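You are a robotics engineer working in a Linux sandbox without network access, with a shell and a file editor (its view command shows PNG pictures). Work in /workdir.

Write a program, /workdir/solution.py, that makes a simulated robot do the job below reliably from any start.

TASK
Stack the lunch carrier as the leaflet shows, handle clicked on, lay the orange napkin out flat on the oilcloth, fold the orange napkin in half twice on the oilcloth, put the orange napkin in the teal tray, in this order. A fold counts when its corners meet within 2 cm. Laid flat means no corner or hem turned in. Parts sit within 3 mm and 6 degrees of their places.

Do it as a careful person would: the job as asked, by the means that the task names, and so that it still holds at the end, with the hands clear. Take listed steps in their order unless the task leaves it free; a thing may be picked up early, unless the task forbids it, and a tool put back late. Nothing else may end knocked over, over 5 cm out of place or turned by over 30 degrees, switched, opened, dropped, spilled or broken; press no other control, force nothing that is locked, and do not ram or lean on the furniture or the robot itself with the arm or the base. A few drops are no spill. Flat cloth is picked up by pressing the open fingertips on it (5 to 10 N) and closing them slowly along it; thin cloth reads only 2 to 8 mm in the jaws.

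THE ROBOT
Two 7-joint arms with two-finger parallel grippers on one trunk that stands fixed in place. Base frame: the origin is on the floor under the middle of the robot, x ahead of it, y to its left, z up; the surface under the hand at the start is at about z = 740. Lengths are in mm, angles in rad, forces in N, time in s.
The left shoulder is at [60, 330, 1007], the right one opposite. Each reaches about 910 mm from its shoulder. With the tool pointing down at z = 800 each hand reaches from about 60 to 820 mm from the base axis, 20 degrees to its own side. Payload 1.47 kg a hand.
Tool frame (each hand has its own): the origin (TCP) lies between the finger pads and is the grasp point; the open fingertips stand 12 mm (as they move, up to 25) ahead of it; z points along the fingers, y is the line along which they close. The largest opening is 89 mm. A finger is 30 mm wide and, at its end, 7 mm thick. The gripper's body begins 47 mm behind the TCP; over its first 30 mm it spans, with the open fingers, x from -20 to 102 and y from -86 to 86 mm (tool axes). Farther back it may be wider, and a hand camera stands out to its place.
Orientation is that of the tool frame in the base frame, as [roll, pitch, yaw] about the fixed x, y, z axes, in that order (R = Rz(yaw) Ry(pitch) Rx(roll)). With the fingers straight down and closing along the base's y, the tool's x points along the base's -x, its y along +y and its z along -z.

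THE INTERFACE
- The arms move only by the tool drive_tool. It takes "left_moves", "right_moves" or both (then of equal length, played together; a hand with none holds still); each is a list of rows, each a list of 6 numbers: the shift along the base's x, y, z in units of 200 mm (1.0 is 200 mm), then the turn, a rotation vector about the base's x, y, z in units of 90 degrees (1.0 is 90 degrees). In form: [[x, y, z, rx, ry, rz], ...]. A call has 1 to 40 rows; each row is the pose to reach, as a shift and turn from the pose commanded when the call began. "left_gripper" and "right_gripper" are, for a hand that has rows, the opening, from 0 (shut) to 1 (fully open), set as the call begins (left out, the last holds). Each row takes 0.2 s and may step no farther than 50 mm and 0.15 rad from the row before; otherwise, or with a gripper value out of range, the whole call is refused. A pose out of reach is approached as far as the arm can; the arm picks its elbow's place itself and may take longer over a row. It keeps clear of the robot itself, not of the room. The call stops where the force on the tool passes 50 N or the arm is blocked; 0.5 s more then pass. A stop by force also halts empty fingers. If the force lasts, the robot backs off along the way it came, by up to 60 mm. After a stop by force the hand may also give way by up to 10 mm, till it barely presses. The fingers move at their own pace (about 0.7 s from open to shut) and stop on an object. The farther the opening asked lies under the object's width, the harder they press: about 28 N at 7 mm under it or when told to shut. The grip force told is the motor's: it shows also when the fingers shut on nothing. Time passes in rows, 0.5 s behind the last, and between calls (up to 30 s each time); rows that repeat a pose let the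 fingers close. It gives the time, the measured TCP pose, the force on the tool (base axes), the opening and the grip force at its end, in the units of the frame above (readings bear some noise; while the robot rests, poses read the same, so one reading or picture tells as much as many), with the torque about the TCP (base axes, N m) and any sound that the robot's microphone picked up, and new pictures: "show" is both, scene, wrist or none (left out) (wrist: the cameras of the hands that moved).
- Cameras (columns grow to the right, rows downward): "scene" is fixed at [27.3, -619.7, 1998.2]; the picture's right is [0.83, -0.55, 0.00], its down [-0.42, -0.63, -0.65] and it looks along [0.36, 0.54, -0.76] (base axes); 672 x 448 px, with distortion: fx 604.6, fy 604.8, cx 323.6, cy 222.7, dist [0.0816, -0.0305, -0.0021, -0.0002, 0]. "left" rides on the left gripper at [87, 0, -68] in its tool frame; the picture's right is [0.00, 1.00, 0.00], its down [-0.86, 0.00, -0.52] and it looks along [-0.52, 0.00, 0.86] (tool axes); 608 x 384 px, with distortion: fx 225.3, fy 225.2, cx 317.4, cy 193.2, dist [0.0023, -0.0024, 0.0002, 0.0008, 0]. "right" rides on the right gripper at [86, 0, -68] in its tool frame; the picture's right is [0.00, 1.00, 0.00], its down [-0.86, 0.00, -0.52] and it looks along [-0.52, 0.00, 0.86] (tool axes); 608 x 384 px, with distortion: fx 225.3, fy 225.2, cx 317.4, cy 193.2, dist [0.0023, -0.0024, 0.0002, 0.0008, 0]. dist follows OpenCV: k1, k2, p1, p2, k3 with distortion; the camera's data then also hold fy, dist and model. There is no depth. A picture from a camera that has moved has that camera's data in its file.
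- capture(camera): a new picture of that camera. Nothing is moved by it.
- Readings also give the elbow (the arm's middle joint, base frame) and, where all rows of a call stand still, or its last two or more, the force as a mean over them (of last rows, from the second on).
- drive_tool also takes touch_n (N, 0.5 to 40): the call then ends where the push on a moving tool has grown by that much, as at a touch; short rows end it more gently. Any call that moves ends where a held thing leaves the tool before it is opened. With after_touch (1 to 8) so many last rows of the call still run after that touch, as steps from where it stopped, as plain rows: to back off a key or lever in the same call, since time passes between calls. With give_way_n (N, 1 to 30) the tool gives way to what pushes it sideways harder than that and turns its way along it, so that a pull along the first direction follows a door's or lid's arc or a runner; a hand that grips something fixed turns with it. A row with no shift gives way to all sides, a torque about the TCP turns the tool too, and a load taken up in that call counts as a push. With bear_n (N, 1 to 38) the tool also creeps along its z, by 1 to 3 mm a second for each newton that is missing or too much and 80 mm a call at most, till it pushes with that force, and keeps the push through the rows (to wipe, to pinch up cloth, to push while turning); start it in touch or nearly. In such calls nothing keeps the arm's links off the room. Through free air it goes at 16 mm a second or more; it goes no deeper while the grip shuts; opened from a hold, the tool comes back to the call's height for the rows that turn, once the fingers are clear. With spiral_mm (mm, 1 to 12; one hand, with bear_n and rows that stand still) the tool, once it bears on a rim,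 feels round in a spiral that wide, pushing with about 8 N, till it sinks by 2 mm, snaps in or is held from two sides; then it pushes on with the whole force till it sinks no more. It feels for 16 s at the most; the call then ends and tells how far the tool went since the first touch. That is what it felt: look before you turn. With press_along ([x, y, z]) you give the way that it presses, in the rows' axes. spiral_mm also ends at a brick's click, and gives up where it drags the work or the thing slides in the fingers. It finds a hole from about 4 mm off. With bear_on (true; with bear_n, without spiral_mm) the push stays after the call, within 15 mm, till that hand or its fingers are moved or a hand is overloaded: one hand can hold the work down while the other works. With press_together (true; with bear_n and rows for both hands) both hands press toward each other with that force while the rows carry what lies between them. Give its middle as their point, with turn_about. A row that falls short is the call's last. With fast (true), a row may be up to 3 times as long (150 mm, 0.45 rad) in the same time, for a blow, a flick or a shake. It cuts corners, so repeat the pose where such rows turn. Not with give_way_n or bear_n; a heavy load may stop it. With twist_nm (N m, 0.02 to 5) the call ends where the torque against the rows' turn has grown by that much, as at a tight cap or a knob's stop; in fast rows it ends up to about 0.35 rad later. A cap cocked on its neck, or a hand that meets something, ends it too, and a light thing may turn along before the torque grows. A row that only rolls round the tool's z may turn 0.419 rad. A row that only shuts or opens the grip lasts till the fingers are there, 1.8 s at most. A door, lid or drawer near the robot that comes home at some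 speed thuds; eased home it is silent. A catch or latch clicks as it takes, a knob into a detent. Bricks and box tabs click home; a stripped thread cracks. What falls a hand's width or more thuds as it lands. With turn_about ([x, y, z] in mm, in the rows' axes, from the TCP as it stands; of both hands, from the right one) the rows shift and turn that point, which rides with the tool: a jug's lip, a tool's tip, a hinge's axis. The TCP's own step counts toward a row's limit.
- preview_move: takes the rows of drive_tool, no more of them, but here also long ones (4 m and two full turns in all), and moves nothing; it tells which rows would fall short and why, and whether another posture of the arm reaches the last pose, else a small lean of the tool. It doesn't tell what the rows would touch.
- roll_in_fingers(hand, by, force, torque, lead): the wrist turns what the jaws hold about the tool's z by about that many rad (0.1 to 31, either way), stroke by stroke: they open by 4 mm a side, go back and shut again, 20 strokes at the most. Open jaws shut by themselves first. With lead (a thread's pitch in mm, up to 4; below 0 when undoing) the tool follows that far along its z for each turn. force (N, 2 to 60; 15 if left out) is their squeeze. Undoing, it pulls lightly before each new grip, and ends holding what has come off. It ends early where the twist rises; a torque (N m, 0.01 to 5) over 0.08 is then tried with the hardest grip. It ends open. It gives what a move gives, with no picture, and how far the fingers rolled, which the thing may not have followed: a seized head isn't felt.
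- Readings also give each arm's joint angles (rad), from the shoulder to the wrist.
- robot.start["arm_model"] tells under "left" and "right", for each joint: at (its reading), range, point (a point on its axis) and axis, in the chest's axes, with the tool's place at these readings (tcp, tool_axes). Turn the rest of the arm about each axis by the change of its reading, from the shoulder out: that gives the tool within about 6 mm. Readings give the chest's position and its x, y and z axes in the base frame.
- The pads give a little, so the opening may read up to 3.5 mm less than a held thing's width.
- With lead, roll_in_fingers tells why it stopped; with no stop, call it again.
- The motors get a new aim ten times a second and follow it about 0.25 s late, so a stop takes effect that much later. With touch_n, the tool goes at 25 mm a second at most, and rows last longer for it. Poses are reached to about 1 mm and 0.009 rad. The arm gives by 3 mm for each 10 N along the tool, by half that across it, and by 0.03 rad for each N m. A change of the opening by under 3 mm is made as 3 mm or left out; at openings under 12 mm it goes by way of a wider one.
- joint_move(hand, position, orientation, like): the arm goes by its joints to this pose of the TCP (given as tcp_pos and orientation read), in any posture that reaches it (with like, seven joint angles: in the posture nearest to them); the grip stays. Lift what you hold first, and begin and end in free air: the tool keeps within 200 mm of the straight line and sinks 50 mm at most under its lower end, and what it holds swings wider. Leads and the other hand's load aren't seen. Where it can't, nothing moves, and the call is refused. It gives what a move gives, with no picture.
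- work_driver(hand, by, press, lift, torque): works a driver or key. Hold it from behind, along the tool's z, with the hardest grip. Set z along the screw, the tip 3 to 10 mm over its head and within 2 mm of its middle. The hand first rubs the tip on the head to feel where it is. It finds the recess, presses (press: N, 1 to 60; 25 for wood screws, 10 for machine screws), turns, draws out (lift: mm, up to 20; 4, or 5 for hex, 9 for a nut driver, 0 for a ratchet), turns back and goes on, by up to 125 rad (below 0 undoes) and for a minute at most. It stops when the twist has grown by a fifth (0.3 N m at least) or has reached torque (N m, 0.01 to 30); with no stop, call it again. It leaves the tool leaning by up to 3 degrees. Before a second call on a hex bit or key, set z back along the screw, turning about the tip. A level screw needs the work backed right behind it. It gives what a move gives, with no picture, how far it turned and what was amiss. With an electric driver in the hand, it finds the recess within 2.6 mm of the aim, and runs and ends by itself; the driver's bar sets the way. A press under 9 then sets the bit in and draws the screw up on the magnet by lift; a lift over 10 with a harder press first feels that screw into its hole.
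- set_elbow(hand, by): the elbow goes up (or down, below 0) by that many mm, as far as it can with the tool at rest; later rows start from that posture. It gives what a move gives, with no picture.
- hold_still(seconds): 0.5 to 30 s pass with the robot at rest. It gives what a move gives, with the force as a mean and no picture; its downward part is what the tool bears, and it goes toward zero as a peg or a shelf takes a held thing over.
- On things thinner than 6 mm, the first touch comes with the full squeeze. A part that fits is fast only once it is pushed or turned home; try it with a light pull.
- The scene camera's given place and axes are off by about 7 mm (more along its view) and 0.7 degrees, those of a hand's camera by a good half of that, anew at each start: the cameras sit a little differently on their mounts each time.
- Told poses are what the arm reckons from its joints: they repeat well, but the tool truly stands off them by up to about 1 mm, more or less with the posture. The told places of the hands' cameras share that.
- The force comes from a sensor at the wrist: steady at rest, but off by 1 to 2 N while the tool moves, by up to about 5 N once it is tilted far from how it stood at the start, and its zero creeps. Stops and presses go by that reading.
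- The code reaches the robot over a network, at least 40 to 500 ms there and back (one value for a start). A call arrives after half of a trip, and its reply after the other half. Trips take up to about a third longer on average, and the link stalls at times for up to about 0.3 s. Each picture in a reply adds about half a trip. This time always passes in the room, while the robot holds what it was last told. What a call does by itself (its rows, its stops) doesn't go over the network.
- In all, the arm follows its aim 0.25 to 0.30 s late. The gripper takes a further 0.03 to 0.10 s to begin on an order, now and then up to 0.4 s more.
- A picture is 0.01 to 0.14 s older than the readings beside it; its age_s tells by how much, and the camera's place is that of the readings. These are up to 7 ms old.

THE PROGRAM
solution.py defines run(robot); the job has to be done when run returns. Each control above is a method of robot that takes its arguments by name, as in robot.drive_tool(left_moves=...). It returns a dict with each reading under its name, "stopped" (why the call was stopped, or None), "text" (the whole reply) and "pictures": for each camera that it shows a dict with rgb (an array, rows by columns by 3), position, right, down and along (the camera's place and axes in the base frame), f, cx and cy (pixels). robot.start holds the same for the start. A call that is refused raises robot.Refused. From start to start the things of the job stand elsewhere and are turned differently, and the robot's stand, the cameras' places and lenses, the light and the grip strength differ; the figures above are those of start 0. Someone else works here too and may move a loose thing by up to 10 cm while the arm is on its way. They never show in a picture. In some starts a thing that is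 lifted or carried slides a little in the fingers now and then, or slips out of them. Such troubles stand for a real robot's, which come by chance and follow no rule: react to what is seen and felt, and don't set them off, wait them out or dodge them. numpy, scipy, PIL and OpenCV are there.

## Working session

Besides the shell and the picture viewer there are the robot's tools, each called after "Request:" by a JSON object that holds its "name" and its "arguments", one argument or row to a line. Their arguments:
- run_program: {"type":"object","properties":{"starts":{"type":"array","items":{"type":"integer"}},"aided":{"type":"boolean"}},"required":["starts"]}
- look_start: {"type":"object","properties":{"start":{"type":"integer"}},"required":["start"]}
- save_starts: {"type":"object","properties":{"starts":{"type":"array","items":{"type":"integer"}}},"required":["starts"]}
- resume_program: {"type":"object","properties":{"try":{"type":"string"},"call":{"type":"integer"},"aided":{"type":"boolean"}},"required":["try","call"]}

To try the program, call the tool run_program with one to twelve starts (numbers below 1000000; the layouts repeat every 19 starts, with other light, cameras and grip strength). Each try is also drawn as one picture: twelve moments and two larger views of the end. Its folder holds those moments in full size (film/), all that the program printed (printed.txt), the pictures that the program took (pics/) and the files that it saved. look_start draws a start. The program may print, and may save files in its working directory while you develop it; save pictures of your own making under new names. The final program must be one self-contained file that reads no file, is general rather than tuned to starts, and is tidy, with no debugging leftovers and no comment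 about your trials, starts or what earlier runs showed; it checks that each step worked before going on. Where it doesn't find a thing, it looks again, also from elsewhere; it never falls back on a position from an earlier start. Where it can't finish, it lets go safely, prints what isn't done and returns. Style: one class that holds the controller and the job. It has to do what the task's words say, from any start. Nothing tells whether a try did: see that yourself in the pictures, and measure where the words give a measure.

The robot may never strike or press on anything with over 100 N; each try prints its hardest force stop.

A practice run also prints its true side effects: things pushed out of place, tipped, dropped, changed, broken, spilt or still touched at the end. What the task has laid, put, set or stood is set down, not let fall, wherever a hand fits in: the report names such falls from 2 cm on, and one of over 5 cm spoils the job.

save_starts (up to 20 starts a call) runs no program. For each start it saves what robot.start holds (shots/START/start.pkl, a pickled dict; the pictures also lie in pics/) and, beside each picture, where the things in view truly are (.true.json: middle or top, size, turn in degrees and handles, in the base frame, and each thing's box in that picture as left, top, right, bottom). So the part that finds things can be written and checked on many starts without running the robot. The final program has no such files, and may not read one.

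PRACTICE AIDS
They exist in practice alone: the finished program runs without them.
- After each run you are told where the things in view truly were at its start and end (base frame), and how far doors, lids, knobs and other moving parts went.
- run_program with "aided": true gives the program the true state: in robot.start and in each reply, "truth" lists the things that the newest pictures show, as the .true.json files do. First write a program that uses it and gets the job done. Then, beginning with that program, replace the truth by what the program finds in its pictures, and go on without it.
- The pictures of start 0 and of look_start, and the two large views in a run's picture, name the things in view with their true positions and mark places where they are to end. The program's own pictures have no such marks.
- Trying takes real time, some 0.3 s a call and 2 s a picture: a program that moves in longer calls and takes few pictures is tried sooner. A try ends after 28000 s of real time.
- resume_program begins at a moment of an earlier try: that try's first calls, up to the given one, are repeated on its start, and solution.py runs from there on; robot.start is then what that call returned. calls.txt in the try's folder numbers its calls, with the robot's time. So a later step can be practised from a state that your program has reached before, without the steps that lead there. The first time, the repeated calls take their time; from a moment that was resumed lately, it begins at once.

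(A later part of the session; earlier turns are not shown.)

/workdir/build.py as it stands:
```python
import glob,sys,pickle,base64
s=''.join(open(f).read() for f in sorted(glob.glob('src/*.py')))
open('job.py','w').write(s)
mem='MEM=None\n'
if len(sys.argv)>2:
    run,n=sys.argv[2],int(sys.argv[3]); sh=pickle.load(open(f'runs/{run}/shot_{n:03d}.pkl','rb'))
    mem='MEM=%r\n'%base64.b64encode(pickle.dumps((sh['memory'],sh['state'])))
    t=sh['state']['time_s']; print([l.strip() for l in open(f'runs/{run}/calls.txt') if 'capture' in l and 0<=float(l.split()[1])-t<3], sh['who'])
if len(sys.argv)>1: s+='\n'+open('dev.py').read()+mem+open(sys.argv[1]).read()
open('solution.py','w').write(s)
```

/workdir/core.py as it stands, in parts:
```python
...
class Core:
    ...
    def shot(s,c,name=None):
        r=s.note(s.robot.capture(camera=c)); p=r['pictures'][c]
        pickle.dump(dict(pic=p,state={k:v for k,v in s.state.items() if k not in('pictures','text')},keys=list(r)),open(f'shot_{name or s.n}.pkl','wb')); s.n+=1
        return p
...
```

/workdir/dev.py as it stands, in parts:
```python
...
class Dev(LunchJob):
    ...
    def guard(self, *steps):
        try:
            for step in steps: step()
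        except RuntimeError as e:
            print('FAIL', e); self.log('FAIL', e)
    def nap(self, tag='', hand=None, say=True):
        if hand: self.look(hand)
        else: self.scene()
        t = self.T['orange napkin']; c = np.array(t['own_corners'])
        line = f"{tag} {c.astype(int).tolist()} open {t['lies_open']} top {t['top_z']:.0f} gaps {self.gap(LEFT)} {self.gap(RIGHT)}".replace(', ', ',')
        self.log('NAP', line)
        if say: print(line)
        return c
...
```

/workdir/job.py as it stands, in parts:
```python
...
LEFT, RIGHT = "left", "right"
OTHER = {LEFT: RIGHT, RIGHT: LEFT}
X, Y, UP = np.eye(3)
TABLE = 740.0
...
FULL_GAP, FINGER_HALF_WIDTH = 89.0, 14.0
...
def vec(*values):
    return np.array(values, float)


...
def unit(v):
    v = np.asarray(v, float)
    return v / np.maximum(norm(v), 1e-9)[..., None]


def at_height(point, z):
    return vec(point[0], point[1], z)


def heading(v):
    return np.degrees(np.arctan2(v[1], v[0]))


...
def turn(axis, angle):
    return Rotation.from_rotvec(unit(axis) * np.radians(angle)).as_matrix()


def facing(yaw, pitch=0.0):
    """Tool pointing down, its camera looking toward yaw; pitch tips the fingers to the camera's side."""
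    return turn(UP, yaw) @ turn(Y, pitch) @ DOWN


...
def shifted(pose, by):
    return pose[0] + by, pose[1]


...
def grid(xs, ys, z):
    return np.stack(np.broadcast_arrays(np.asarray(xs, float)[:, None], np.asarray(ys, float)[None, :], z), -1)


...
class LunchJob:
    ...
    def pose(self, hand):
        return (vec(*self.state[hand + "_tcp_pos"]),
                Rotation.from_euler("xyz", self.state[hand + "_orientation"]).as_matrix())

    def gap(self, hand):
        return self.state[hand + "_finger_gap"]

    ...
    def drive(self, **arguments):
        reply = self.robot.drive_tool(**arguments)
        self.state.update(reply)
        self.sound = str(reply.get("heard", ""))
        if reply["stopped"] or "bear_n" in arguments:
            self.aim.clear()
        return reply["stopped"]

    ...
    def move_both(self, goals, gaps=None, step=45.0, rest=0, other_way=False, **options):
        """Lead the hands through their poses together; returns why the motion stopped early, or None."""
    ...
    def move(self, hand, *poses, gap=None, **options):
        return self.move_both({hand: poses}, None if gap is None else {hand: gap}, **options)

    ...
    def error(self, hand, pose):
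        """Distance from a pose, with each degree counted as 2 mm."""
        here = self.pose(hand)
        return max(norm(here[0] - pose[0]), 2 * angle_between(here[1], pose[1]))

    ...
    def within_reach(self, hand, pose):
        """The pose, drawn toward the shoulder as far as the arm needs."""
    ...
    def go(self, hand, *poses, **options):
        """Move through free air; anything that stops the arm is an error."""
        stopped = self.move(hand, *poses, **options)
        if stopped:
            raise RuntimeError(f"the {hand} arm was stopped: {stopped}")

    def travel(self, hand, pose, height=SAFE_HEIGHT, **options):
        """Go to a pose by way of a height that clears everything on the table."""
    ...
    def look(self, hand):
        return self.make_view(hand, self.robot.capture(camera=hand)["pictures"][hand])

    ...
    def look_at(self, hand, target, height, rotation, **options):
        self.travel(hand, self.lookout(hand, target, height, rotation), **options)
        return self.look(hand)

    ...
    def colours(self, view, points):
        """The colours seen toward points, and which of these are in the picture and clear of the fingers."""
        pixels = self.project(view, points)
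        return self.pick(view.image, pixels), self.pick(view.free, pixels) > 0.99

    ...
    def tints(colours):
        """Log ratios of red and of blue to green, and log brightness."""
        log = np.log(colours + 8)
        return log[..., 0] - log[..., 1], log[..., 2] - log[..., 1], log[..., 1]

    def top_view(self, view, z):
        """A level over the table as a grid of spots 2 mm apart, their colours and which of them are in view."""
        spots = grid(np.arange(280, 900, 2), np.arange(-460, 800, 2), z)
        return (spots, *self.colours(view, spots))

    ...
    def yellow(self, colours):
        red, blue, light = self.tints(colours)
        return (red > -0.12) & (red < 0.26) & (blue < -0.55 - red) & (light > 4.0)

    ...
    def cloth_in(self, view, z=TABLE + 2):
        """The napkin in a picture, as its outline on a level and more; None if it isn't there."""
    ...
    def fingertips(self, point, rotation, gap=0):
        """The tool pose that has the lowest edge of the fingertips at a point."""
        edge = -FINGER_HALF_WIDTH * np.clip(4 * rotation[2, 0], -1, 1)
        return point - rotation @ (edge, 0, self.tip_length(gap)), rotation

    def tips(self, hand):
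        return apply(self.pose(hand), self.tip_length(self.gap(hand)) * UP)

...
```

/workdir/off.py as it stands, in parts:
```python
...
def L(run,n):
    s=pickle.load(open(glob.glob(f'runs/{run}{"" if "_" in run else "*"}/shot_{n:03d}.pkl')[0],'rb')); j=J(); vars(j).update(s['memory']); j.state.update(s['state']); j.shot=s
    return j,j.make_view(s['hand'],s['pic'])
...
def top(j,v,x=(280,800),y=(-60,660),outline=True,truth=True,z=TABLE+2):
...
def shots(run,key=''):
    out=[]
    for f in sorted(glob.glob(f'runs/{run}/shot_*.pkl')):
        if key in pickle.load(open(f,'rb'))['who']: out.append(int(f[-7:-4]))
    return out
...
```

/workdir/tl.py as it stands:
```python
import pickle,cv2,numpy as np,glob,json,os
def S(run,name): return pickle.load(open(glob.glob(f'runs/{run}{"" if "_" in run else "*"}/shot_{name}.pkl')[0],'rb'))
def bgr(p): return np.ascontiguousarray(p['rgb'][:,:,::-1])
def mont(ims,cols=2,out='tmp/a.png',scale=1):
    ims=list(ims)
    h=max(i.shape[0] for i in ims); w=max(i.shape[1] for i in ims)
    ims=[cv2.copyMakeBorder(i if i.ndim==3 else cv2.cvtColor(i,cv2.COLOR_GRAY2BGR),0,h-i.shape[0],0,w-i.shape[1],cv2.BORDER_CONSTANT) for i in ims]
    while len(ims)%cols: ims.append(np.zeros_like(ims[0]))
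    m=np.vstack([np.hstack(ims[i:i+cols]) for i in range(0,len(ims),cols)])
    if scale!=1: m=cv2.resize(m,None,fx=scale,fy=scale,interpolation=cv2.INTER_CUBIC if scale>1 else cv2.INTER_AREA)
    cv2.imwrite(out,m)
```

View /workdir/tmp/a.png

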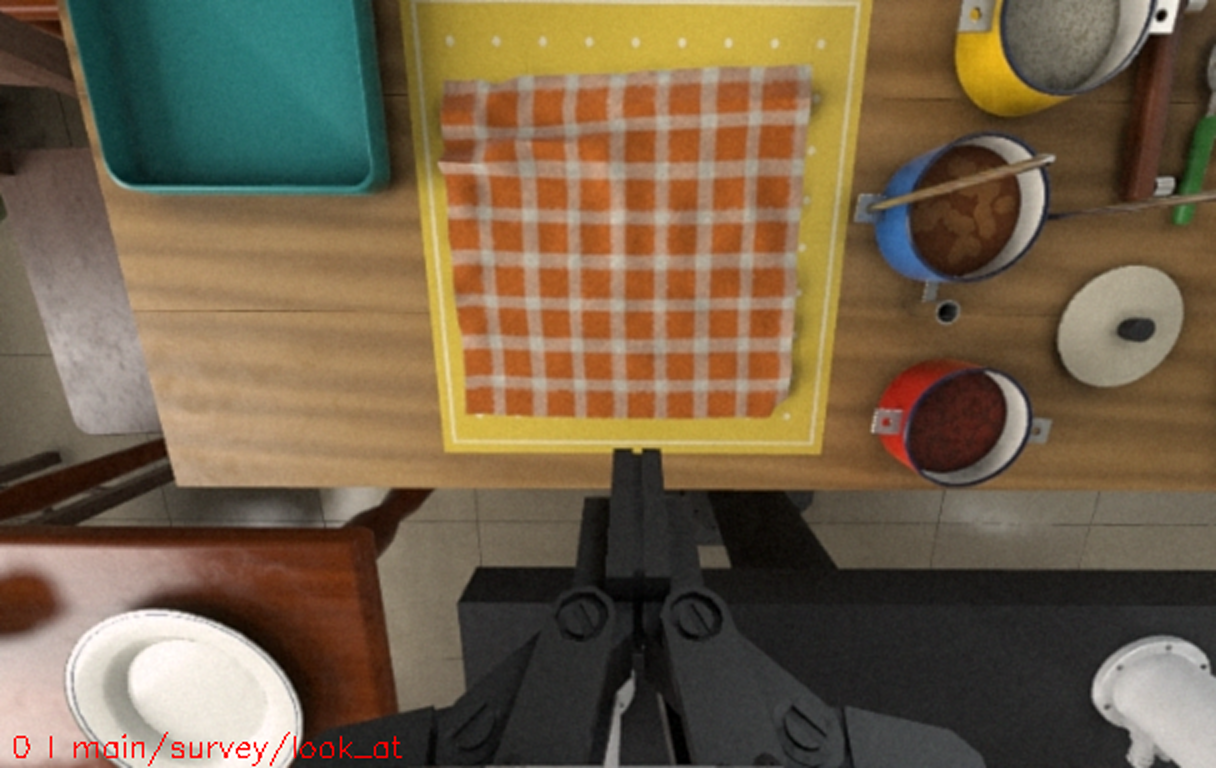

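```bash
cd /workdir; cat > exp_base.py <<'E'

def tools(j):
    O=j.oilcloth[0]
    def release(hands,gap=50):
        j.move_both({h:[j.pose(h)] for h in hands},{h:gap for h in hands},rest=1)
        j.move_both({h:[j.within_reach(h,shifted(j.pose(h),z*UP)) for z in (30,110)] for h in hands})
    def grab(hand,p,R,gap=40,keep=None,steps=(28,16,0),height=950):
        j.travel(hand,j.within_reach(hand,j.fingertips(p+70*UP,R,gap)),height,gap=gap)
        j.go(hand,j.fingertips(p+14*UP,R,gap),gap=gap,step=30)
        j.move(hand,j.fingertips(at_height(p,TABLE-6),R,gap),touch_n=3,step=10)
        last=gap
        for g in (gap,*steps):
            d=np.zeros(3) if keep is None else keep*(last-g)/2/200
            j.drive(**{hand+'_moves':[[*d,0,0,0]]*2,hand+'_gripper':g/FULL_GAP},bear_n=6,press_along=[0,0,-1]); last=g
        print('grab',hand,p[:2],'lean %.0f'%np.degrees(np.arccos(-R[2,2])),'gap',j.gap(hand),'off',j.tips(hand)-p)
    def survey(tag):
        j.travel(RIGHT,(vec(380,-150,1030),facing(270)))
        j.look_at(LEFT,O-135*X,1075,facing(180,17),gap=0); return j.nap(tag)*(1,1,0)+TABLE*UP
    def at(q,R): return q-24.3*R[:,2],R
    def go2(goals,**k):
        st=j.move_both(goals,**k); err=[round(j.error(h,goals[h][-1])) for h in goals]
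        if st or max(err)>5: print('  short',err,st)
    return O,release,grab,survey,at,go2
E
cat > e1.py <<'E'
def run(robot):
    j=Dev(robot); O,release,grab,survey,at,go2=tools(j); V=int(round((robot.start['time_s']-251.3)/0.7)); print('variant',V)
    def main():
        c=j.nap('')*(1,1,0)+TABLE*UP
        src={LEFT:c[1],RIGHT:c[0]}; dst={LEFT:c[2],RIGHT:c[3]+vec(-8,-8,0)}
        leans={0:{LEFT:(0,55),RIGHT:(28,60)},1:{LEFT:(0,0),RIGHT:(28,28)}}[V]
        u=unit(src[LEFT]-src[RIGHT]); inward={LEFT:-u,RIGHT:u}; w=np.cross(UP,u); a=heading(u)
        Rof=lambda lean: turn(u,-lean)@facing(a+90)
        for h in OTHER: grab(h,src[h]+12*w+26*inward[h],Rof(leans[h][0]),keep=inward[h])
        j.look(LEFT); j.look(RIGHT)
        p0={h:at_height(j.tips(h),TABLE) for h in OTHER}; p1={h:dst[h]-14*w+44*inward[h] for h in OTHER}
        def pt(h,s,z): return at(p0[h]+(p1[h]-p0[h])*s+z*UP,Rof(leans[h][0]+(leans[h][1]-leans[h][0])*min(1,s*1.3)))
        go2({h:[pt(h,s,z) for s,z in ((.1,40),(.4,110),(.6,110),(.9,45))] for h in OTHER},step=20,rest=1); j.nap('over'); j.look(LEFT); j.look(RIGHT)
        go2({h:[pt(h,1,8+14*np.sin(np.radians(leans[h][1])))] for h in OTHER},step=12,rest=1); j.nap('down'); j.look(LEFT); j.look(RIGHT)
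        print({h:j.tips(h) for h in OTHER})
        release(OTHER,44); survey('fold1')
    j.guard(main)
E
cat exp_base.py e1.py > exp.py; python build.py exp.py 021_start13 0
```

```text
['114 251.3 s capture', '115 252.0 s capture'] main/survey/look_at
```

Request:
{"name": "resume_program", "arguments": {
  "try": "021_start13",
  "call": 114,
  "aided": true
}}

```text
start 13: the program ran to its end; ended at 311 s after 36 calls; force stops 1, the hardest at 53 N; side effects: none; picture: runs/023_start13/film.png
truly, at the start (base frame, mm): lunch carrier middle [549.0, 4.0, 835.0], turned -94.0 degrees; red lunch pot middle [385.0, -23.0, 767.0], turned -93.0 degrees; yellow lunch pot middle [701.0, -44.0, 767.0], turned -90.0 degrees; carrier lid middle [470.0, -182.0, 754.0], turned -90.0 degrees; lunch spoon middle [637.0, -213.0, 746.0], turned 90.0 degrees; carrier handle middle [658.0, -164.0, 749.0], turned -175.0 degrees; orange napkin middle [442.0, 609.0, 764.0], its own corners [[485.0, 614.0, 740.0], [445.0, 507.0, 741.0], [464.0, 603.0, 799.0], [395.0, 708.0, 743.0]], 19% lying open; oilcloth top [540.0, 270.0, 740.0], turned -90.0 degrees; lunch tray top [690.0, 590.0, 744.0], turned -90.0 degrees; teal tray middle [690.0, 590.0, 755.0], turned -90.0 degrees
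truly, at the end (base frame, mm): lunch carrier middle [549.0, 4.0, 835.0], turned -94.0 degrees; red lunch pot middle [385.0, -23.0, 767.0], turned -93.0 degrees; yellow lunch pot middle [701.0, -44.0, 767.0], turned -90.0 degrees; carrier lid middle [470.0, -182.0, 754.0], turned -90.0 degrees; lunch spoon middle [637.0, -213.0, 746.0], turned 90.0 degrees; carrier handle middle [658.0, -164.0, 749.0], turned -175.0 degrees; orange napkin middle [428.0, 274.0, 745.0], its own corners [[415.0, 144.0, 743.0], [431.0, 355.0, 744.0], [373.0, 437.0, 741.0], [387.0, 137.0, 740.0]], 42% lying open; oilcloth top [540.0, 270.0, 740.0], turned -90.0 degrees; red stave middle [568.0, -317.0, 814.0], turned -90.0 degrees; blue stave middle [614.0, -317.0, 814.0], turned -90.0 degrees; tension hoop middle [444.0, -383.0, 748.0], turned -60.0 degrees; blue stave middle [568.0, -395.0, 814.0], turned -90.0 degrees; white stave middle [660.0, -317.0, 814.0], turned -90.0 degrees; white stave middle [614.0, -395.0, 814.0], turned -90.0 degrees; red stave middle [660.0, -395.0, 814.0], turned -90.0 degrees; stave board middle [615.0, -395.0, 750.0], turned -90.0 degrees
variant 0
 [[684,124,741],[671,429,742],[380,435,741],[394,135,741]] open 0.95 top 756 gaps 0.0 49.5
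grab left [660.1 402.5] lean 0 gap 2.0 off [  3.2 -19.3   1.4]
grab right [670.9 149.5] lean 28 gap 2.0 off [13.3 21.   8.8]
  short [1, 6] None
over [[436,162,763],[441,401,787],[375,436,741],[395,135,741]] open 0.42 top 802 gaps 2.0 2.0
down [[411,163,744],[408,407,768],[374,438,741],[390,136,740]] open 0.41 top 774 gaps 2.0 2.0
{'left': array([396.4, 391.4, 759.3]), 'right': array([399.2, 171.8, 760.5])}
fold1 [[415,144,743],[431,355,744],[373,437,741],[387,137,740]] open 0.42 top 773 gaps 0.0 43.6
```

Request:
{"name": "resume_program", "arguments": {
  "try": "021_start13",
  "call": 115,
  "aided": true
}}

```text
start 13: the program ran to its end; ended at 306 s after 33 calls; force stops 0; side effects: none; picture: runs/024_start13/film.png
truly, at the start (base frame, mm): lunch carrier middle [549.0, 4.0, 835.0], turned -94.0 degrees; red lunch pot middle [385.0, -23.0, 767.0], turned -93.0 degrees; yellow lunch pot middle [701.0, -44.0, 767.0], turned -90.0 degrees; carrier lid middle [470.0, -182.0, 754.0], turned -90.0 degrees; lunch spoon middle [637.0, -213.0, 746.0], turned 90.0 degrees; carrier handle middle [658.0, -164.0, 749.0], turned -175.0 degrees; orange napkin middle [442.0, 609.0, 764.0], its own corners [[485.0, 614.0, 740.0], [445.0, 507.0, 741.0], [464.0, 603.0, 799.0], [395.0, 708.0, 743.0]], 19% lying open; oilcloth top [540.0, 270.0, 740.0], turned -90.0 degrees; lunch tray top [690.0, 590.0, 744.0], turned -90.0 degrees; teal tray middle [690.0, 590.0, 755.0], turned -90.0 degrees
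truly, at the end (base frame, mm): lunch carrier middle [549.0, 4.0, 835.0], turned -94.0 degrees; red lunch pot middle [385.0, -23.0, 767.0], turned -93.0 degrees; yellow lunch pot middle [701.0, -44.0, 767.0], turned -90.0 degrees; carrier lid middle [470.0, -182.0, 754.0], turned -90.0 degrees; lunch spoon middle [637.0, -213.0, 746.0], turned 90.0 degrees; carrier handle middle [658.0, -164.0, 749.0], turned -175.0 degrees; orange napkin middle [427.0, 284.0, 743.0], its own corners [[408.0, 149.0, 745.0], [411.0, 418.0, 744.0], [373.0, 439.0, 741.0], [394.0, 138.0, 740.0]], 43% lying open; oilcloth top [540.0, 270.0, 740.0], turned -90.0 degrees; lunch tray top [690.0, 590.0, 744.0], turned -90.0 degrees; red stave middle [568.0, -317.0, 814.0], turned -90.0 degrees; blue stave middle [614.0, -317.0, 814.0], turned -90.0 degrees; tension hoop middle [444.0, -383.0, 748.0], turned -60.0 degrees; blue stave middle [568.0, -395.0, 814.0], turned -90.0 degrees; white stave middle [660.0, -317.0, 814.0], turned -90.0 degrees; white stave middle [614.0, -395.0, 814.0], turned -90.0 degrees; red stave middle [660.0, -395.0, 814.0], turned -90.0 degrees
variant 1
 [[684,124,741],[671,429,742],[380,435,741],[394,135,741]] open 0.95 top 756 gaps 0.0 49.5
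grab left [660.1 402.5] lean 0 gap 2.3 off [  3.3 -18.6   1.7]
grab right [670.9 149.5] lean 28 gap 2.0 off [12.9 21.8  9. ]
  short [1, 6] None
over [[428,162,761],[437,397,769],[377,436,741],[395,135,741]] open 0.41 top 799 gaps 2.3 2.0
down [[402,160,743],[411,406,743],[373,439,741],[394,137,740]] open 0.43 top 761 gaps 2.3 2.0
{'left': array([395.8, 392.1, 747.6]), 'right': array([398.8, 170.9, 754.1])}
fold1 [[408,149,745],[411,418,744],[373,439,741],[394,138,740]] open 0.43 top 766 gaps 0.0 43.2
```

```bash
cd /workdir; grep STOP runs/023_start13/log.txt | cut -c1-200; python - <<'E'
from off import *
ims=[]
for r in ('023_start13','024_start13'):
    for n in (0,2,3,4,5,6):
        j,v=L(r,n); im=np.ascontiguousarray(bgr(j.shot['pic'])[(20 if n==6 else 90):(230 if n==6 else 300),170:470]); cv2.putText(im,f"{r[:3]} {n}{v.hand[0]}",(3,12),0,0.4,(255,0,0),1); ims.append(im)
mont(ims,3,scale=1.8)
E
```

```text
[259] main/grab l 2 [661.5 403.  765.6] F [0.1 0.1 0.4] gap 39.9 {'touch_n': 3} STOP  the force on the tool changed by as much as was asked; the  j [-0.6  0.8  0.6  1.6 -0.5  0.9  0.2]
[274] main/grab r 3 [672.  149.5 770.6] F [-0.4 -0.3  0.6] gap 39.6 {'touch_n': 3} STOP  the force on the tool changed by as much as was asked; the  j [ 0.8  1.1 -0.1  1.  -0.3  0.7  0.9]
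```

View /workdir/tmp/a.png

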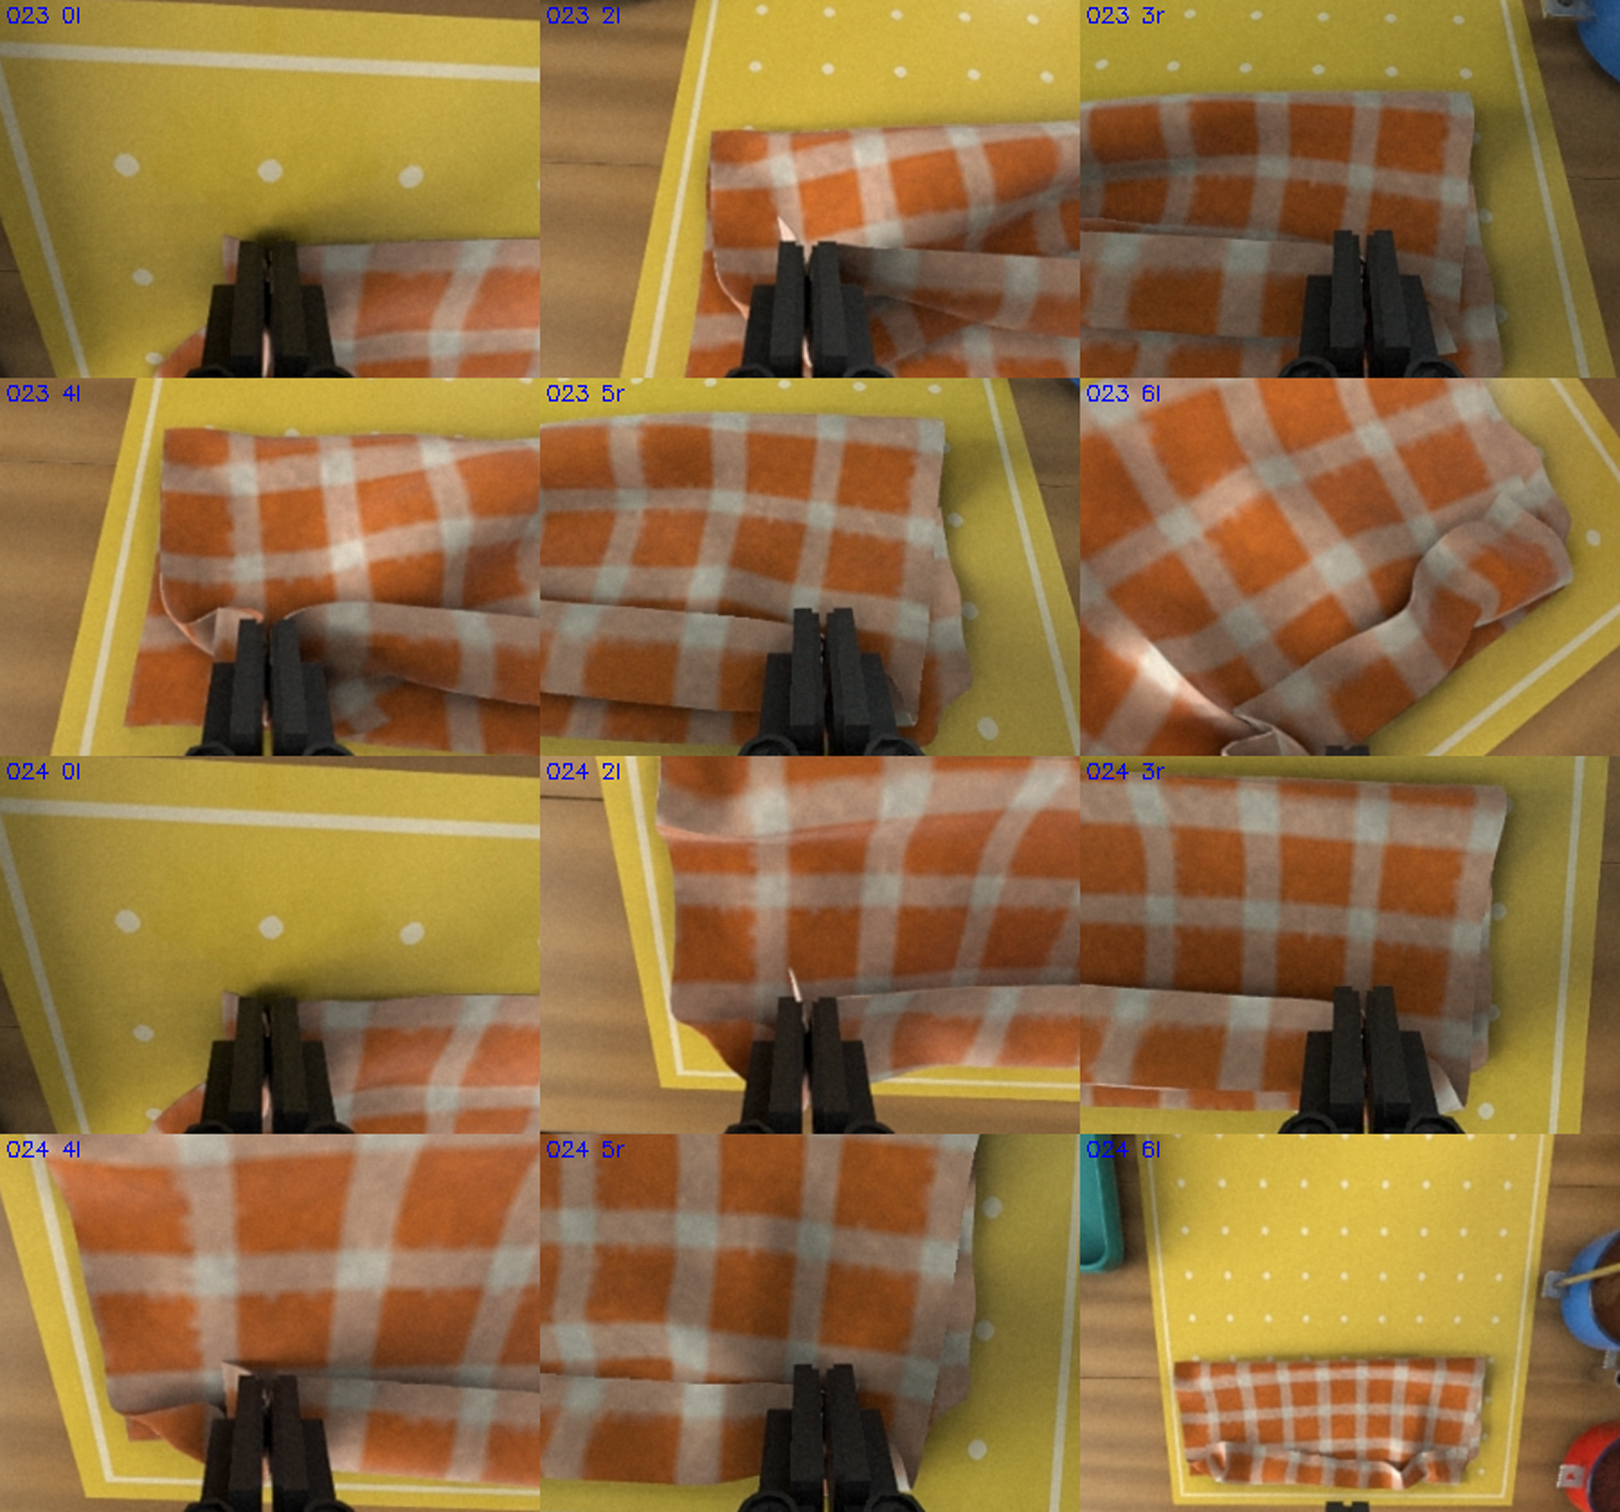

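```bash
cd /workdir; J=1 W=250 ./lg 023_start13 296 330; tail -8 runs/023_start13/calls.txt; python - <<'E'
from off import *
ims=[]
for r,n,x,y in (('021_start13',0,(360,700),(110,450)),('022_start13',0,(360,700),(90,430)),('022_start13',4,(360,700),(90,430))):
    j,v=L(r,n); sp=grid(np.arange(x[1],x[0],-0.65),np.arange(y[1],y[0],-0.65),TABLE+1.5); c,s=j.colours(v,sp); ims.append(np.ascontiguousarray(c[...,::-1].clip(0,255).astype(np.uint8)))
mont(ims,3)
E
```

```text
[296] main/release l 2 [376.9 390.6 773.2] F [0.2 -0.4 -0.6] gap 43.6 j [-2.5 1.4 0.9 3. -3. 0.5 1.1]
[296] main/release r 2 [378.8 171.4 772.5] F [-0.2 -0.2 -0.1] gap 43.6 j [2. 0.9 -0.9 2. -1. 0.4 2.3]
[297] main/release l 3 [377.2 390.9 785.7] F [0.1 -0.3 -0.6] gap 43.6 j [-2.6 1.4 1. 3. -3. 0.5 1.1]
[297] main/release r 3 [378.7 171.2 802.3] F [-0.4 0. 0. ] gap 43.6 j [2. 0.8 -0.9 2. -1. 0.5 2.3]
[297] text: left hand out of reach, approached as far as the arm can: row 1 (row 1: the arm would meet the robot's body; short by 17.0 mm and 0.0 rad)
[304] survey/travel r 27 [380.3 -149.2 1029.8] F [-0.4 0.2 -0.3] gap 43.6 j [2. -1. -1. 2.2 -0.8 1.7 -0.3]
[307] look_at/travel l 14 [377.2 391. 785.7] F [-0.1 -0.5 -0.3] gap 0.0 j [-2.6 1.4 1. 3. -3. 0.5 1.1]
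[307] text: left hand out of reach, approached as far as the arm can: row 1 (row 1: the arm would meet the robot's body; short by 36.0 mm and 0.0 rad)
[309] LOOK 006 left main/survey/look_at
[309] NAP fold1 [[415,144,743],[431,355,744],[373,437,741],[387,137,740]] open 0.42 top 773 gaps 0.0 43.6
143 297.8 s preview_move
144 304.2 s drive_tool
145 304.6 s preview_move
146 305.0 s preview_move
147 306.8 s drive_tool
148 309.4 s joint_move
149 309.9 s capture
150 310.5 s capture
```

View /workdir/tmp/a.png

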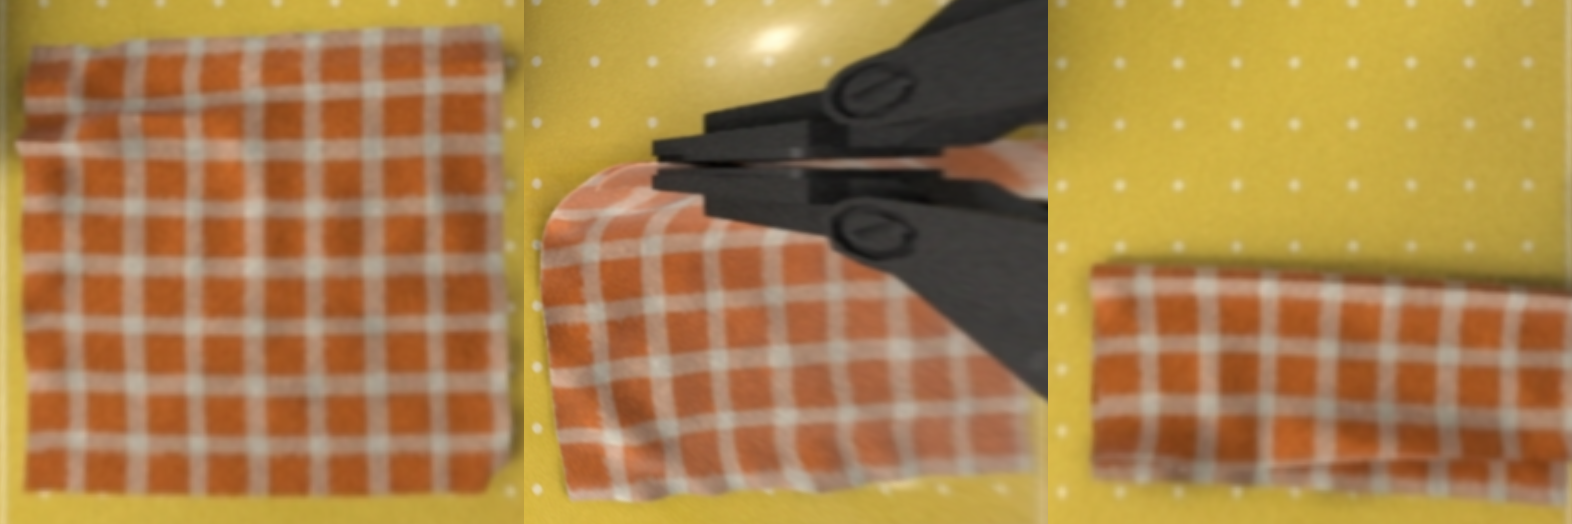

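```bash
cd /workdir; python - <<'E'
import json,glob,numpy as np
for k in range(19):
    T={}
    for f in glob.glob(f'shots/{k}/**/*true.json',recursive=True):
        d=json.load(open(f)); d=d if isinstance(d,list) else [v for v in d.values() if isinstance(v,list) and v and isinstance(v[0],dict)][0]
        for t in d: T[t['name']]=t
    O=np.array(T['oilcloth']['top'][:2]); c=T['lunch carrier']; n=T['orange napkin']
    print(k,O,'car',np.array(c['centre'][:2])-O,c['yaw'],'tray',np.array(T['teal tray']['centre'][:2])-O,'nap',np.array(n['centre'][:2])-O,n['lies_open'],n['top_z'],np.array(n['corners'])[:,2].min())
E
sed -n 120,317p src/50_carrier.py | grep -n "def \|stack" ; sed -n 150,195p src/40_parts.py
```

```text
2:    def seat(self, height, angle=0.0):
6:    def line_up(self, hand, freedom):
21:    def lower(self, hand, start, end):
31:    def height_over(self, hand, pose):
34:    def feel_in(self, hand, end, radius):
40:    def put_on(self, hand, start, foot, freedom=IN_PINCH):
51:    def pot_grasp(self, name, planned):
61:    def put_pot(self, name):
65:    def lid_grasp(self, planned):
71:    def put_lid(self):
77:    def handle_grasp(self, planned):
89:    def put_handle(self):
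93:    def click_handle(self):
112:    def spoon_grasp(self, planned):
120:    def hand_over_spoon(self):
140:    def gauge_spoon(self):
149:    def spoon_is_in(self):
155:    def spoon_seat(self, rise):
158:    def put_spoon(self):
180:    def sits(self, name):
182:        self.stack.append(name)
187:            self.stack.pop()
188:        return name in self.stack
190:    def stack_carrier(self):
        upright = abs(pose[1][2]) > 0.7
        return np.r_[np.where(upright, 0.3, 20), np.where(upright, 10, 0.02)]

    def socket_mark(self, view, pose, body_height):
        """How clearly the socket's dark mouth shows where a pose of the carrier has it."""
        hits = self.edge_hits(view, pose, shape(SOCKET.edges, body_height=body_height), 1.5)
        return np.quantile(hits.weight, 0.3)

    def spot(self, name, view):
        """Look for a part anywhere in a picture and note its pose; returns whether it was found."""
        finders = {CARRIER: self.spot_carrier, LID: self.spot_lid, HANDLE: self.spot_handle, SPOON: self.spot_spoon}
        pose = finders[name](view) if name in finders else self.spot_pot(view, name)
        if pose:
            self.parts[name] = self.fit_shape([view], pose, self.shape_of(name), self.lying(pose), (3, 2, 1.5))
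        return bool(pose)

    def track(self, name, view, least=0.58):
        """Refine a part's pose from a picture; returns whether it is still about where it was."""
        view, outline = self.past_load(view), self.shape_of(name)
        pose = self.fit_shape([view], self.parts[name], outline, np.minimum(self.lying(self.parts[name]), 2))
        there = self.support([view], pose, outline) > least
        if there:
            self.parts[name] = pose
        return there

    def notice(self, name, view):
        """Note a part's new place if a picture happens to show that it has been moved."""
        known = self.parts[name]
        if self.spot(name, view) and norm(self.parts[name][0] - known[0]) < 5:
            self.parts[name] = known

    def glance(self, name, hand, places):
        """Look for a part at each (x, y, yaw of the camera) till it is found; returns whether it was."""
        self.clear_for(hand)
        return any(self.spot(name, self.look_at(hand, vec(x, y, TABLE), 1040, facing(yaw, 20), gap=0))
                   for x, y, yaw in places)

    def around(self, name):
        """Places to look at so that a part shows beside the fingers, from several sides."""
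        return [(*(self.parts[name][0] + 60 * toward(yaw))[:2], yaw) for yaw in (180, 120, 240)]

    def search(self, name, hand=RIGHT):
        """Look for a part where it was last seen, then all over the table."""
        if not self.glance(name, hand, (self.around(name) if name in self.parts else []) + SEARCH_VIEWS):
            raise RuntimeError(f"the {name} wasn't found")
Traceback (most recent call last):
  File "<stdin>", line 8, in <module>
KeyError: 'teal tray'
```

```bash
cd /workdir; python - <<'E'
import json,glob,numpy as np
for k in range(19):
    T={}
    for f in glob.glob(f'shots/{k}/**/*true.json',recursive=True):
        d=json.load(open(f)); d=d if isinstance(d,list) else [v for v in d.values() if isinstance(v,list) and v and isinstance(v[0],dict)][0]
        for t in d: T[t['name']]=t
    O=np.array(T['oilcloth']['top'][:2]); c=T['lunch carrier']; n=T['orange napkin']; t=T.get('teal tray')
    print(k,O,'car',np.array(c['centre'][:2])-O,c['yaw'],'tray',t and np.array(t['centre'][:2])-O,'nap',np.array(n['centre'][:2])-O,n['lies_open'],n['top_z'],np.array(n['corners'])[:,2].min())
E
sed -n 296,317p src/50_carrier.py
```

```text
0 [540. 270.] car [   7. -249.] -1.0 tray None nap [-33. 363.] 0.21 816.0 741.0
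1 [540. 320.] car [   5. -291.] -93.0 tray None nap [-114.  252.] 0.16 814.0 741.0
2 [540. 320.] car [   4. -285.] -94.0 tray None nap [-139.  325.] 0.18 814.0 741.0
3 [540. 320.] car [  13. -294.] -94.0 tray None nap [-120.  355.] 0.2 812.0 741.0
4 [540. 320.] car [   7. -289.] -96.0 tray None nap [-54. 299.] 0.2 816.0 741.0
5 [540. 320.] car [   8. -300.] -90.0 tray None nap [-96. 301.] 0.17 816.0 741.0
6 [540. 270.] car [   8. -283.] -88.0 tray None nap [-68. 307.] 0.2 809.0 741.0
7 [540. 220.] car [   8. -300.] -90.0 tray None nap [-74. 285.] 0.19 823.0 741.0
8 [590. 220.] car [   8. -300.] -90.0 tray None nap [-71. 305.] 0.18 796.0 741.0
9 [540. 320.] car [   8. -271.] -85.0 tray None nap [-67. 287.] 0.2 808.0 741.0
10 [540. 320.] car [  16. -294.] -88.0 tray None nap [-48. 318.] 0.18 822.0 741.0
11 [540. 220.] car [   8. -258.] -93.0 tray None nap [-102.  319.] 0.19 812.0 741.0
12 [540. 320.] car [  11. -297.] 91.0 tray None nap [-83. 283.] 0.21 811.0 741.0
13 [540. 270.] car [   9. -266.] -94.0 tray [150. 320.] nap [-98. 339.] 0.19 815.0 741.0
14 [540. 320.] car [   4. -284.] -88.0 tray None nap [-61. 313.] 0.24 793.0 741.0
15 [540. 220.] car [   8. -300.] -90.0 tray None nap [-60. 278.] 0.18 820.0 741.0
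16 [540. 220.] car [  15. -224.] 92.0 tray None nap [-95. 258.] 0.18 820.0 741.0
17 [540. 270.] car [   8. -300.] -90.0 tray None nap [-49. 342.] 0.25 807.0 741.0
18 [540. 320.] car [  13. -285.] -86.0 tray None nap [-69. 302.] 0.2 803.0 741.0
            self.go(LEFT, (at_height(self.pose(LEFT)[0], over[0][2]), over[1]), beside, step=30)
        raise RuntimeError("the spoon doesn't go into its socket")

    def sits(self, name):
        """Look whether a part is in its place on the carrier, and note it if so."""
        self.stack.append(name)
        places = self.around(CARRIER) + SEARCH_VIEWS * (name not in self.parts)
        if self.attempt(lambda: self.glance(CARRIER, RIGHT, places)):
            self.parts.pop(name, None)
        else:
            self.stack.pop()
        return name in self.stack

    def stack_carrier(self):
        for name in (CARRIER, YELLOW):
            self.search(name)
        for name, put in ((RED, lambda: self.put_pot(RED)), (YELLOW, lambda: self.put_pot(YELLOW)),
                          (LID, self.put_lid), (HANDLE, self.put_handle)):
            self.achieve(f"the {name} isn't on the carrier", put, lambda: self.sits(name))
        self.achieve("the handle isn't clicked on", self.click_handle, lambda: self.clicked)
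        self.achieve("the spoon isn't in its socket", self.put_spoon, lambda: SPOON not in self.parts and self.spoon_is_in())
```

```bash
cd /workdir; python - <<'E'
from off import *
import glob
for r in sorted(glob.glob('runs/01[6-9]*')+glob.glob('runs/02*')):
    r=r[5:]; print(r,shots(r,'survey'),shots(r,'look_at'))
ims=[]
for r in ('016_start0','016_start1','016_start13','016_start7','017_start1','017_start13','017_start7'):
    for n in shots(r,'survey')[1:5]: ims.append(top(*L(r,n),x=(280,780),y=(20,560)))
mont(ims,6)
E
```

```text
016_start0 [] [0]
016_start1 [] [0]
016_start13 [] [0]
016_start7 [] [0]
017_start1 [7, 8, 9, 10, 11] [0, 1, 2, 3, 4, 5, 6, 7, 8, 9, 10, 11]
017_start13 [7, 8, 9, 10, 11, 12] [0, 1, 2, 3, 4, 5, 6, 7, 8, 9, 10, 11, 12]
017_start7 [7, 8, 9, 10, 11, 12] [0, 1, 2, 3, 4, 5, 6, 7, 8, 9, 10, 11, 12]
018_start13 [] []
019_start13 [] []
020_start13 [] []
021_start13 [0, 1, 2] [0, 1, 2]
022_start13 [4, 9] [4, 9]
023_start13 [6] [6]
024_start13 [6] [6]
```

View /workdir/tmp/a.png

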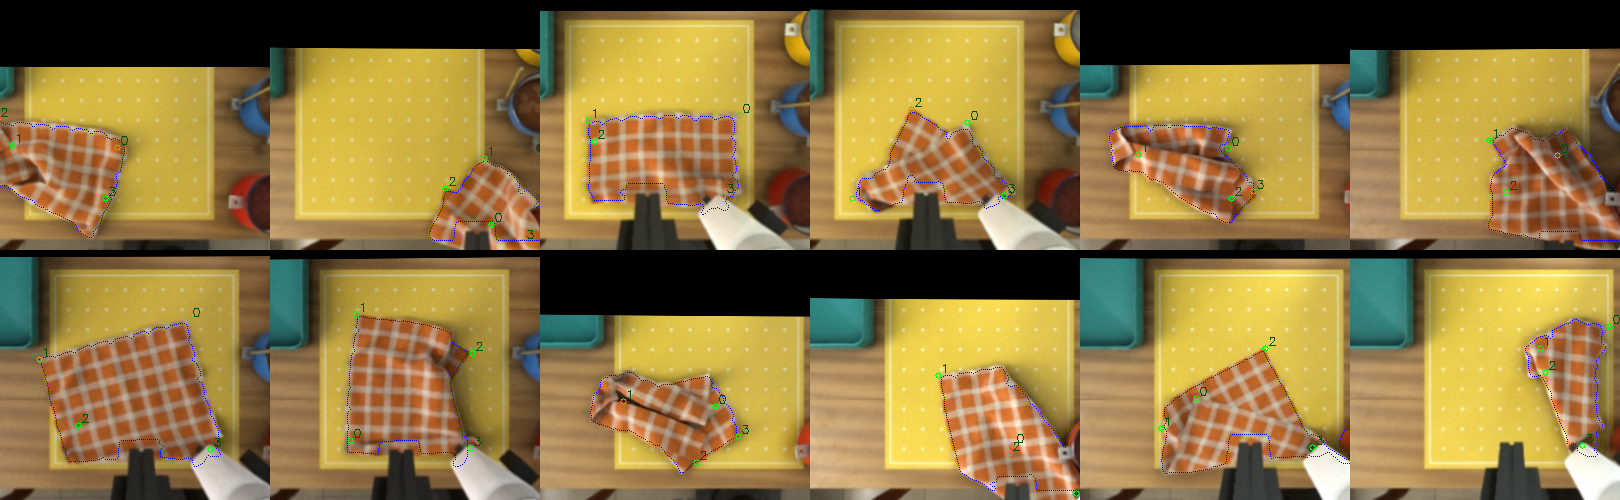

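```bash
cd /workdir; python - <<'E'
from off import *
for r,n in (('021_start13',0),('017_start1',8),('017_start7',9),('022_start13',4)):
    j,v=L(r,n); spots,col,seen=j.top_view(v,742); red,blue,light=j.tints(col); c=j.cloth_in(v)
    plaid=0.39*np.exp(red)+0.61*np.exp(blue); inner=ndimage.binary_erosion(c.mask,iterations=3)
    yel=j.yellow(col)&seen; wood=seen & (red > 0.08) & (red < 0.36) & (blue > -0.62) & (blue < -0.28)&~c.mask
    q=lambda a,m: np.quantile(a[m],[.02,.25,.5,.75,.98])
    print(r,'cloth plaid',q(plaid,inner),'red',q(red,inner),'blue',q(blue,inner)); print('  yel',q(plaid,yel),q(red,yel),'wood',q(plaid,wood),q(red,wood))
j,v=L('021_start13',0); spots,col,seen=j.top_view(v,742); red,blue,light=j.tints(col); plaid=0.39*np.exp(red)+0.61*np.exp(blue)
i=(470-280)//2; k=(435+460)//2
for name,sl in (('left',np.s_[i+4,k-22:k+6]),('right',np.s_[i+4,(120+460)//2-5:(120+460)//2+22]),('near',np.s_[(380-280)//2-4:(380-280)//2+24,k-26]),('far',np.s_[(680-280)//2-22:(680-280)//2+6,k-86])):
    print(name,(plaid[sl]*100).astype(int),'\n   ',(red[sl]*100).astype(int))
E
```

```text
021_start13 cloth plaid [0.97 0.99 0.99 1.   1.02] red [0.08 0.24 0.37 0.58 0.62] blue [-0.84 -0.7  -0.33 -0.2  -0.11]
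  yel [0.61 0.7  0.71 0.73 0.76] [0.13 0.15 0.15 0.16 0.25] wood [0.81 0.9  0.91 0.92 0.94] [0.11 0.21 0.25 0.27 0.33]
017_start1 cloth plaid [0.94 0.96 0.97 0.98 1.01] red [0.08 0.24 0.37 0.55 0.63] blue [-0.9  -0.68 -0.38 -0.26 -0.17]
  yel [0.68 0.69 0.7  0.7  0.75] [0.12 0.14 0.14 0.14 0.17] wood [0.8  0.87 0.88 0.89 0.93] [0.1  0.22 0.24 0.25 0.33]
017_start7 cloth plaid [0.96 0.98 0.98 0.99 1.22] red [0.05 0.22 0.36 0.54 0.63] blue [-0.83 -0.62 -0.31 -0.2  -0.01]
  yel [0.67 0.68 0.69 0.71 0.75] [0.1  0.12 0.13 0.13 0.21] wood [0.81 0.89 0.89 0.91 0.93] [0.14 0.19 0.22 0.24 0.28]
022_start13 cloth plaid [0.97 0.99 1.   1.01 1.03] red [0.09 0.25 0.39 0.58 0.63] blue [-0.83 -0.68 -0.34 -0.21 -0.11]
  yel [0.65 0.7  0.71 0.72 0.75] [0.14 0.15 0.15 0.15 0.24] wood [0.8  0.9  0.91 0.92 0.94] [0.11 0.21 0.25 0.27 0.33]
left [ 99  99  99 100 100  99  99  99 100 100 100  99  98  99  99 100 100 100  99  99  97  91  84  78  74  71  72  74] 
    [60 58 50 38 28 23 22 24 30 40 49 56 59 60 61 62 61 61 61 62 58 48 35 23 17 15 14 13]
right [ 73  72  72  75  79  87  93  97  98  99  99 100 100 100  99  99 100 100  98  99  99  99  99  99  99 100 100] 
    [15 16 17 18 19 20 20 20 21 22 27 34 44 53 58 61 62 62 62 62 62 62 62 61 57 49 38]
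near [71 72 76 81 86 91 96 97 97 97 97 98 99 99 99 99 99 99 99 99 99 99 99 99 99 99 98 98] 
    [15 15 16 20 30 44 55 59 59 59 60 61 61 62 62 59 53 44 34 27 23 23 25 32 42 53 59 60]
far [ 99 100  99  99  99  99 100 100  99  98  99  99 101 102 101 101 100  99  99  98  96  89  78  71  69  69  69  69] 
    [30 25 23 25 33 49 60 62 61 59 58 56 56 56 56 52 39 26 21 20 19 18 16 15 13 13 14 14]
```

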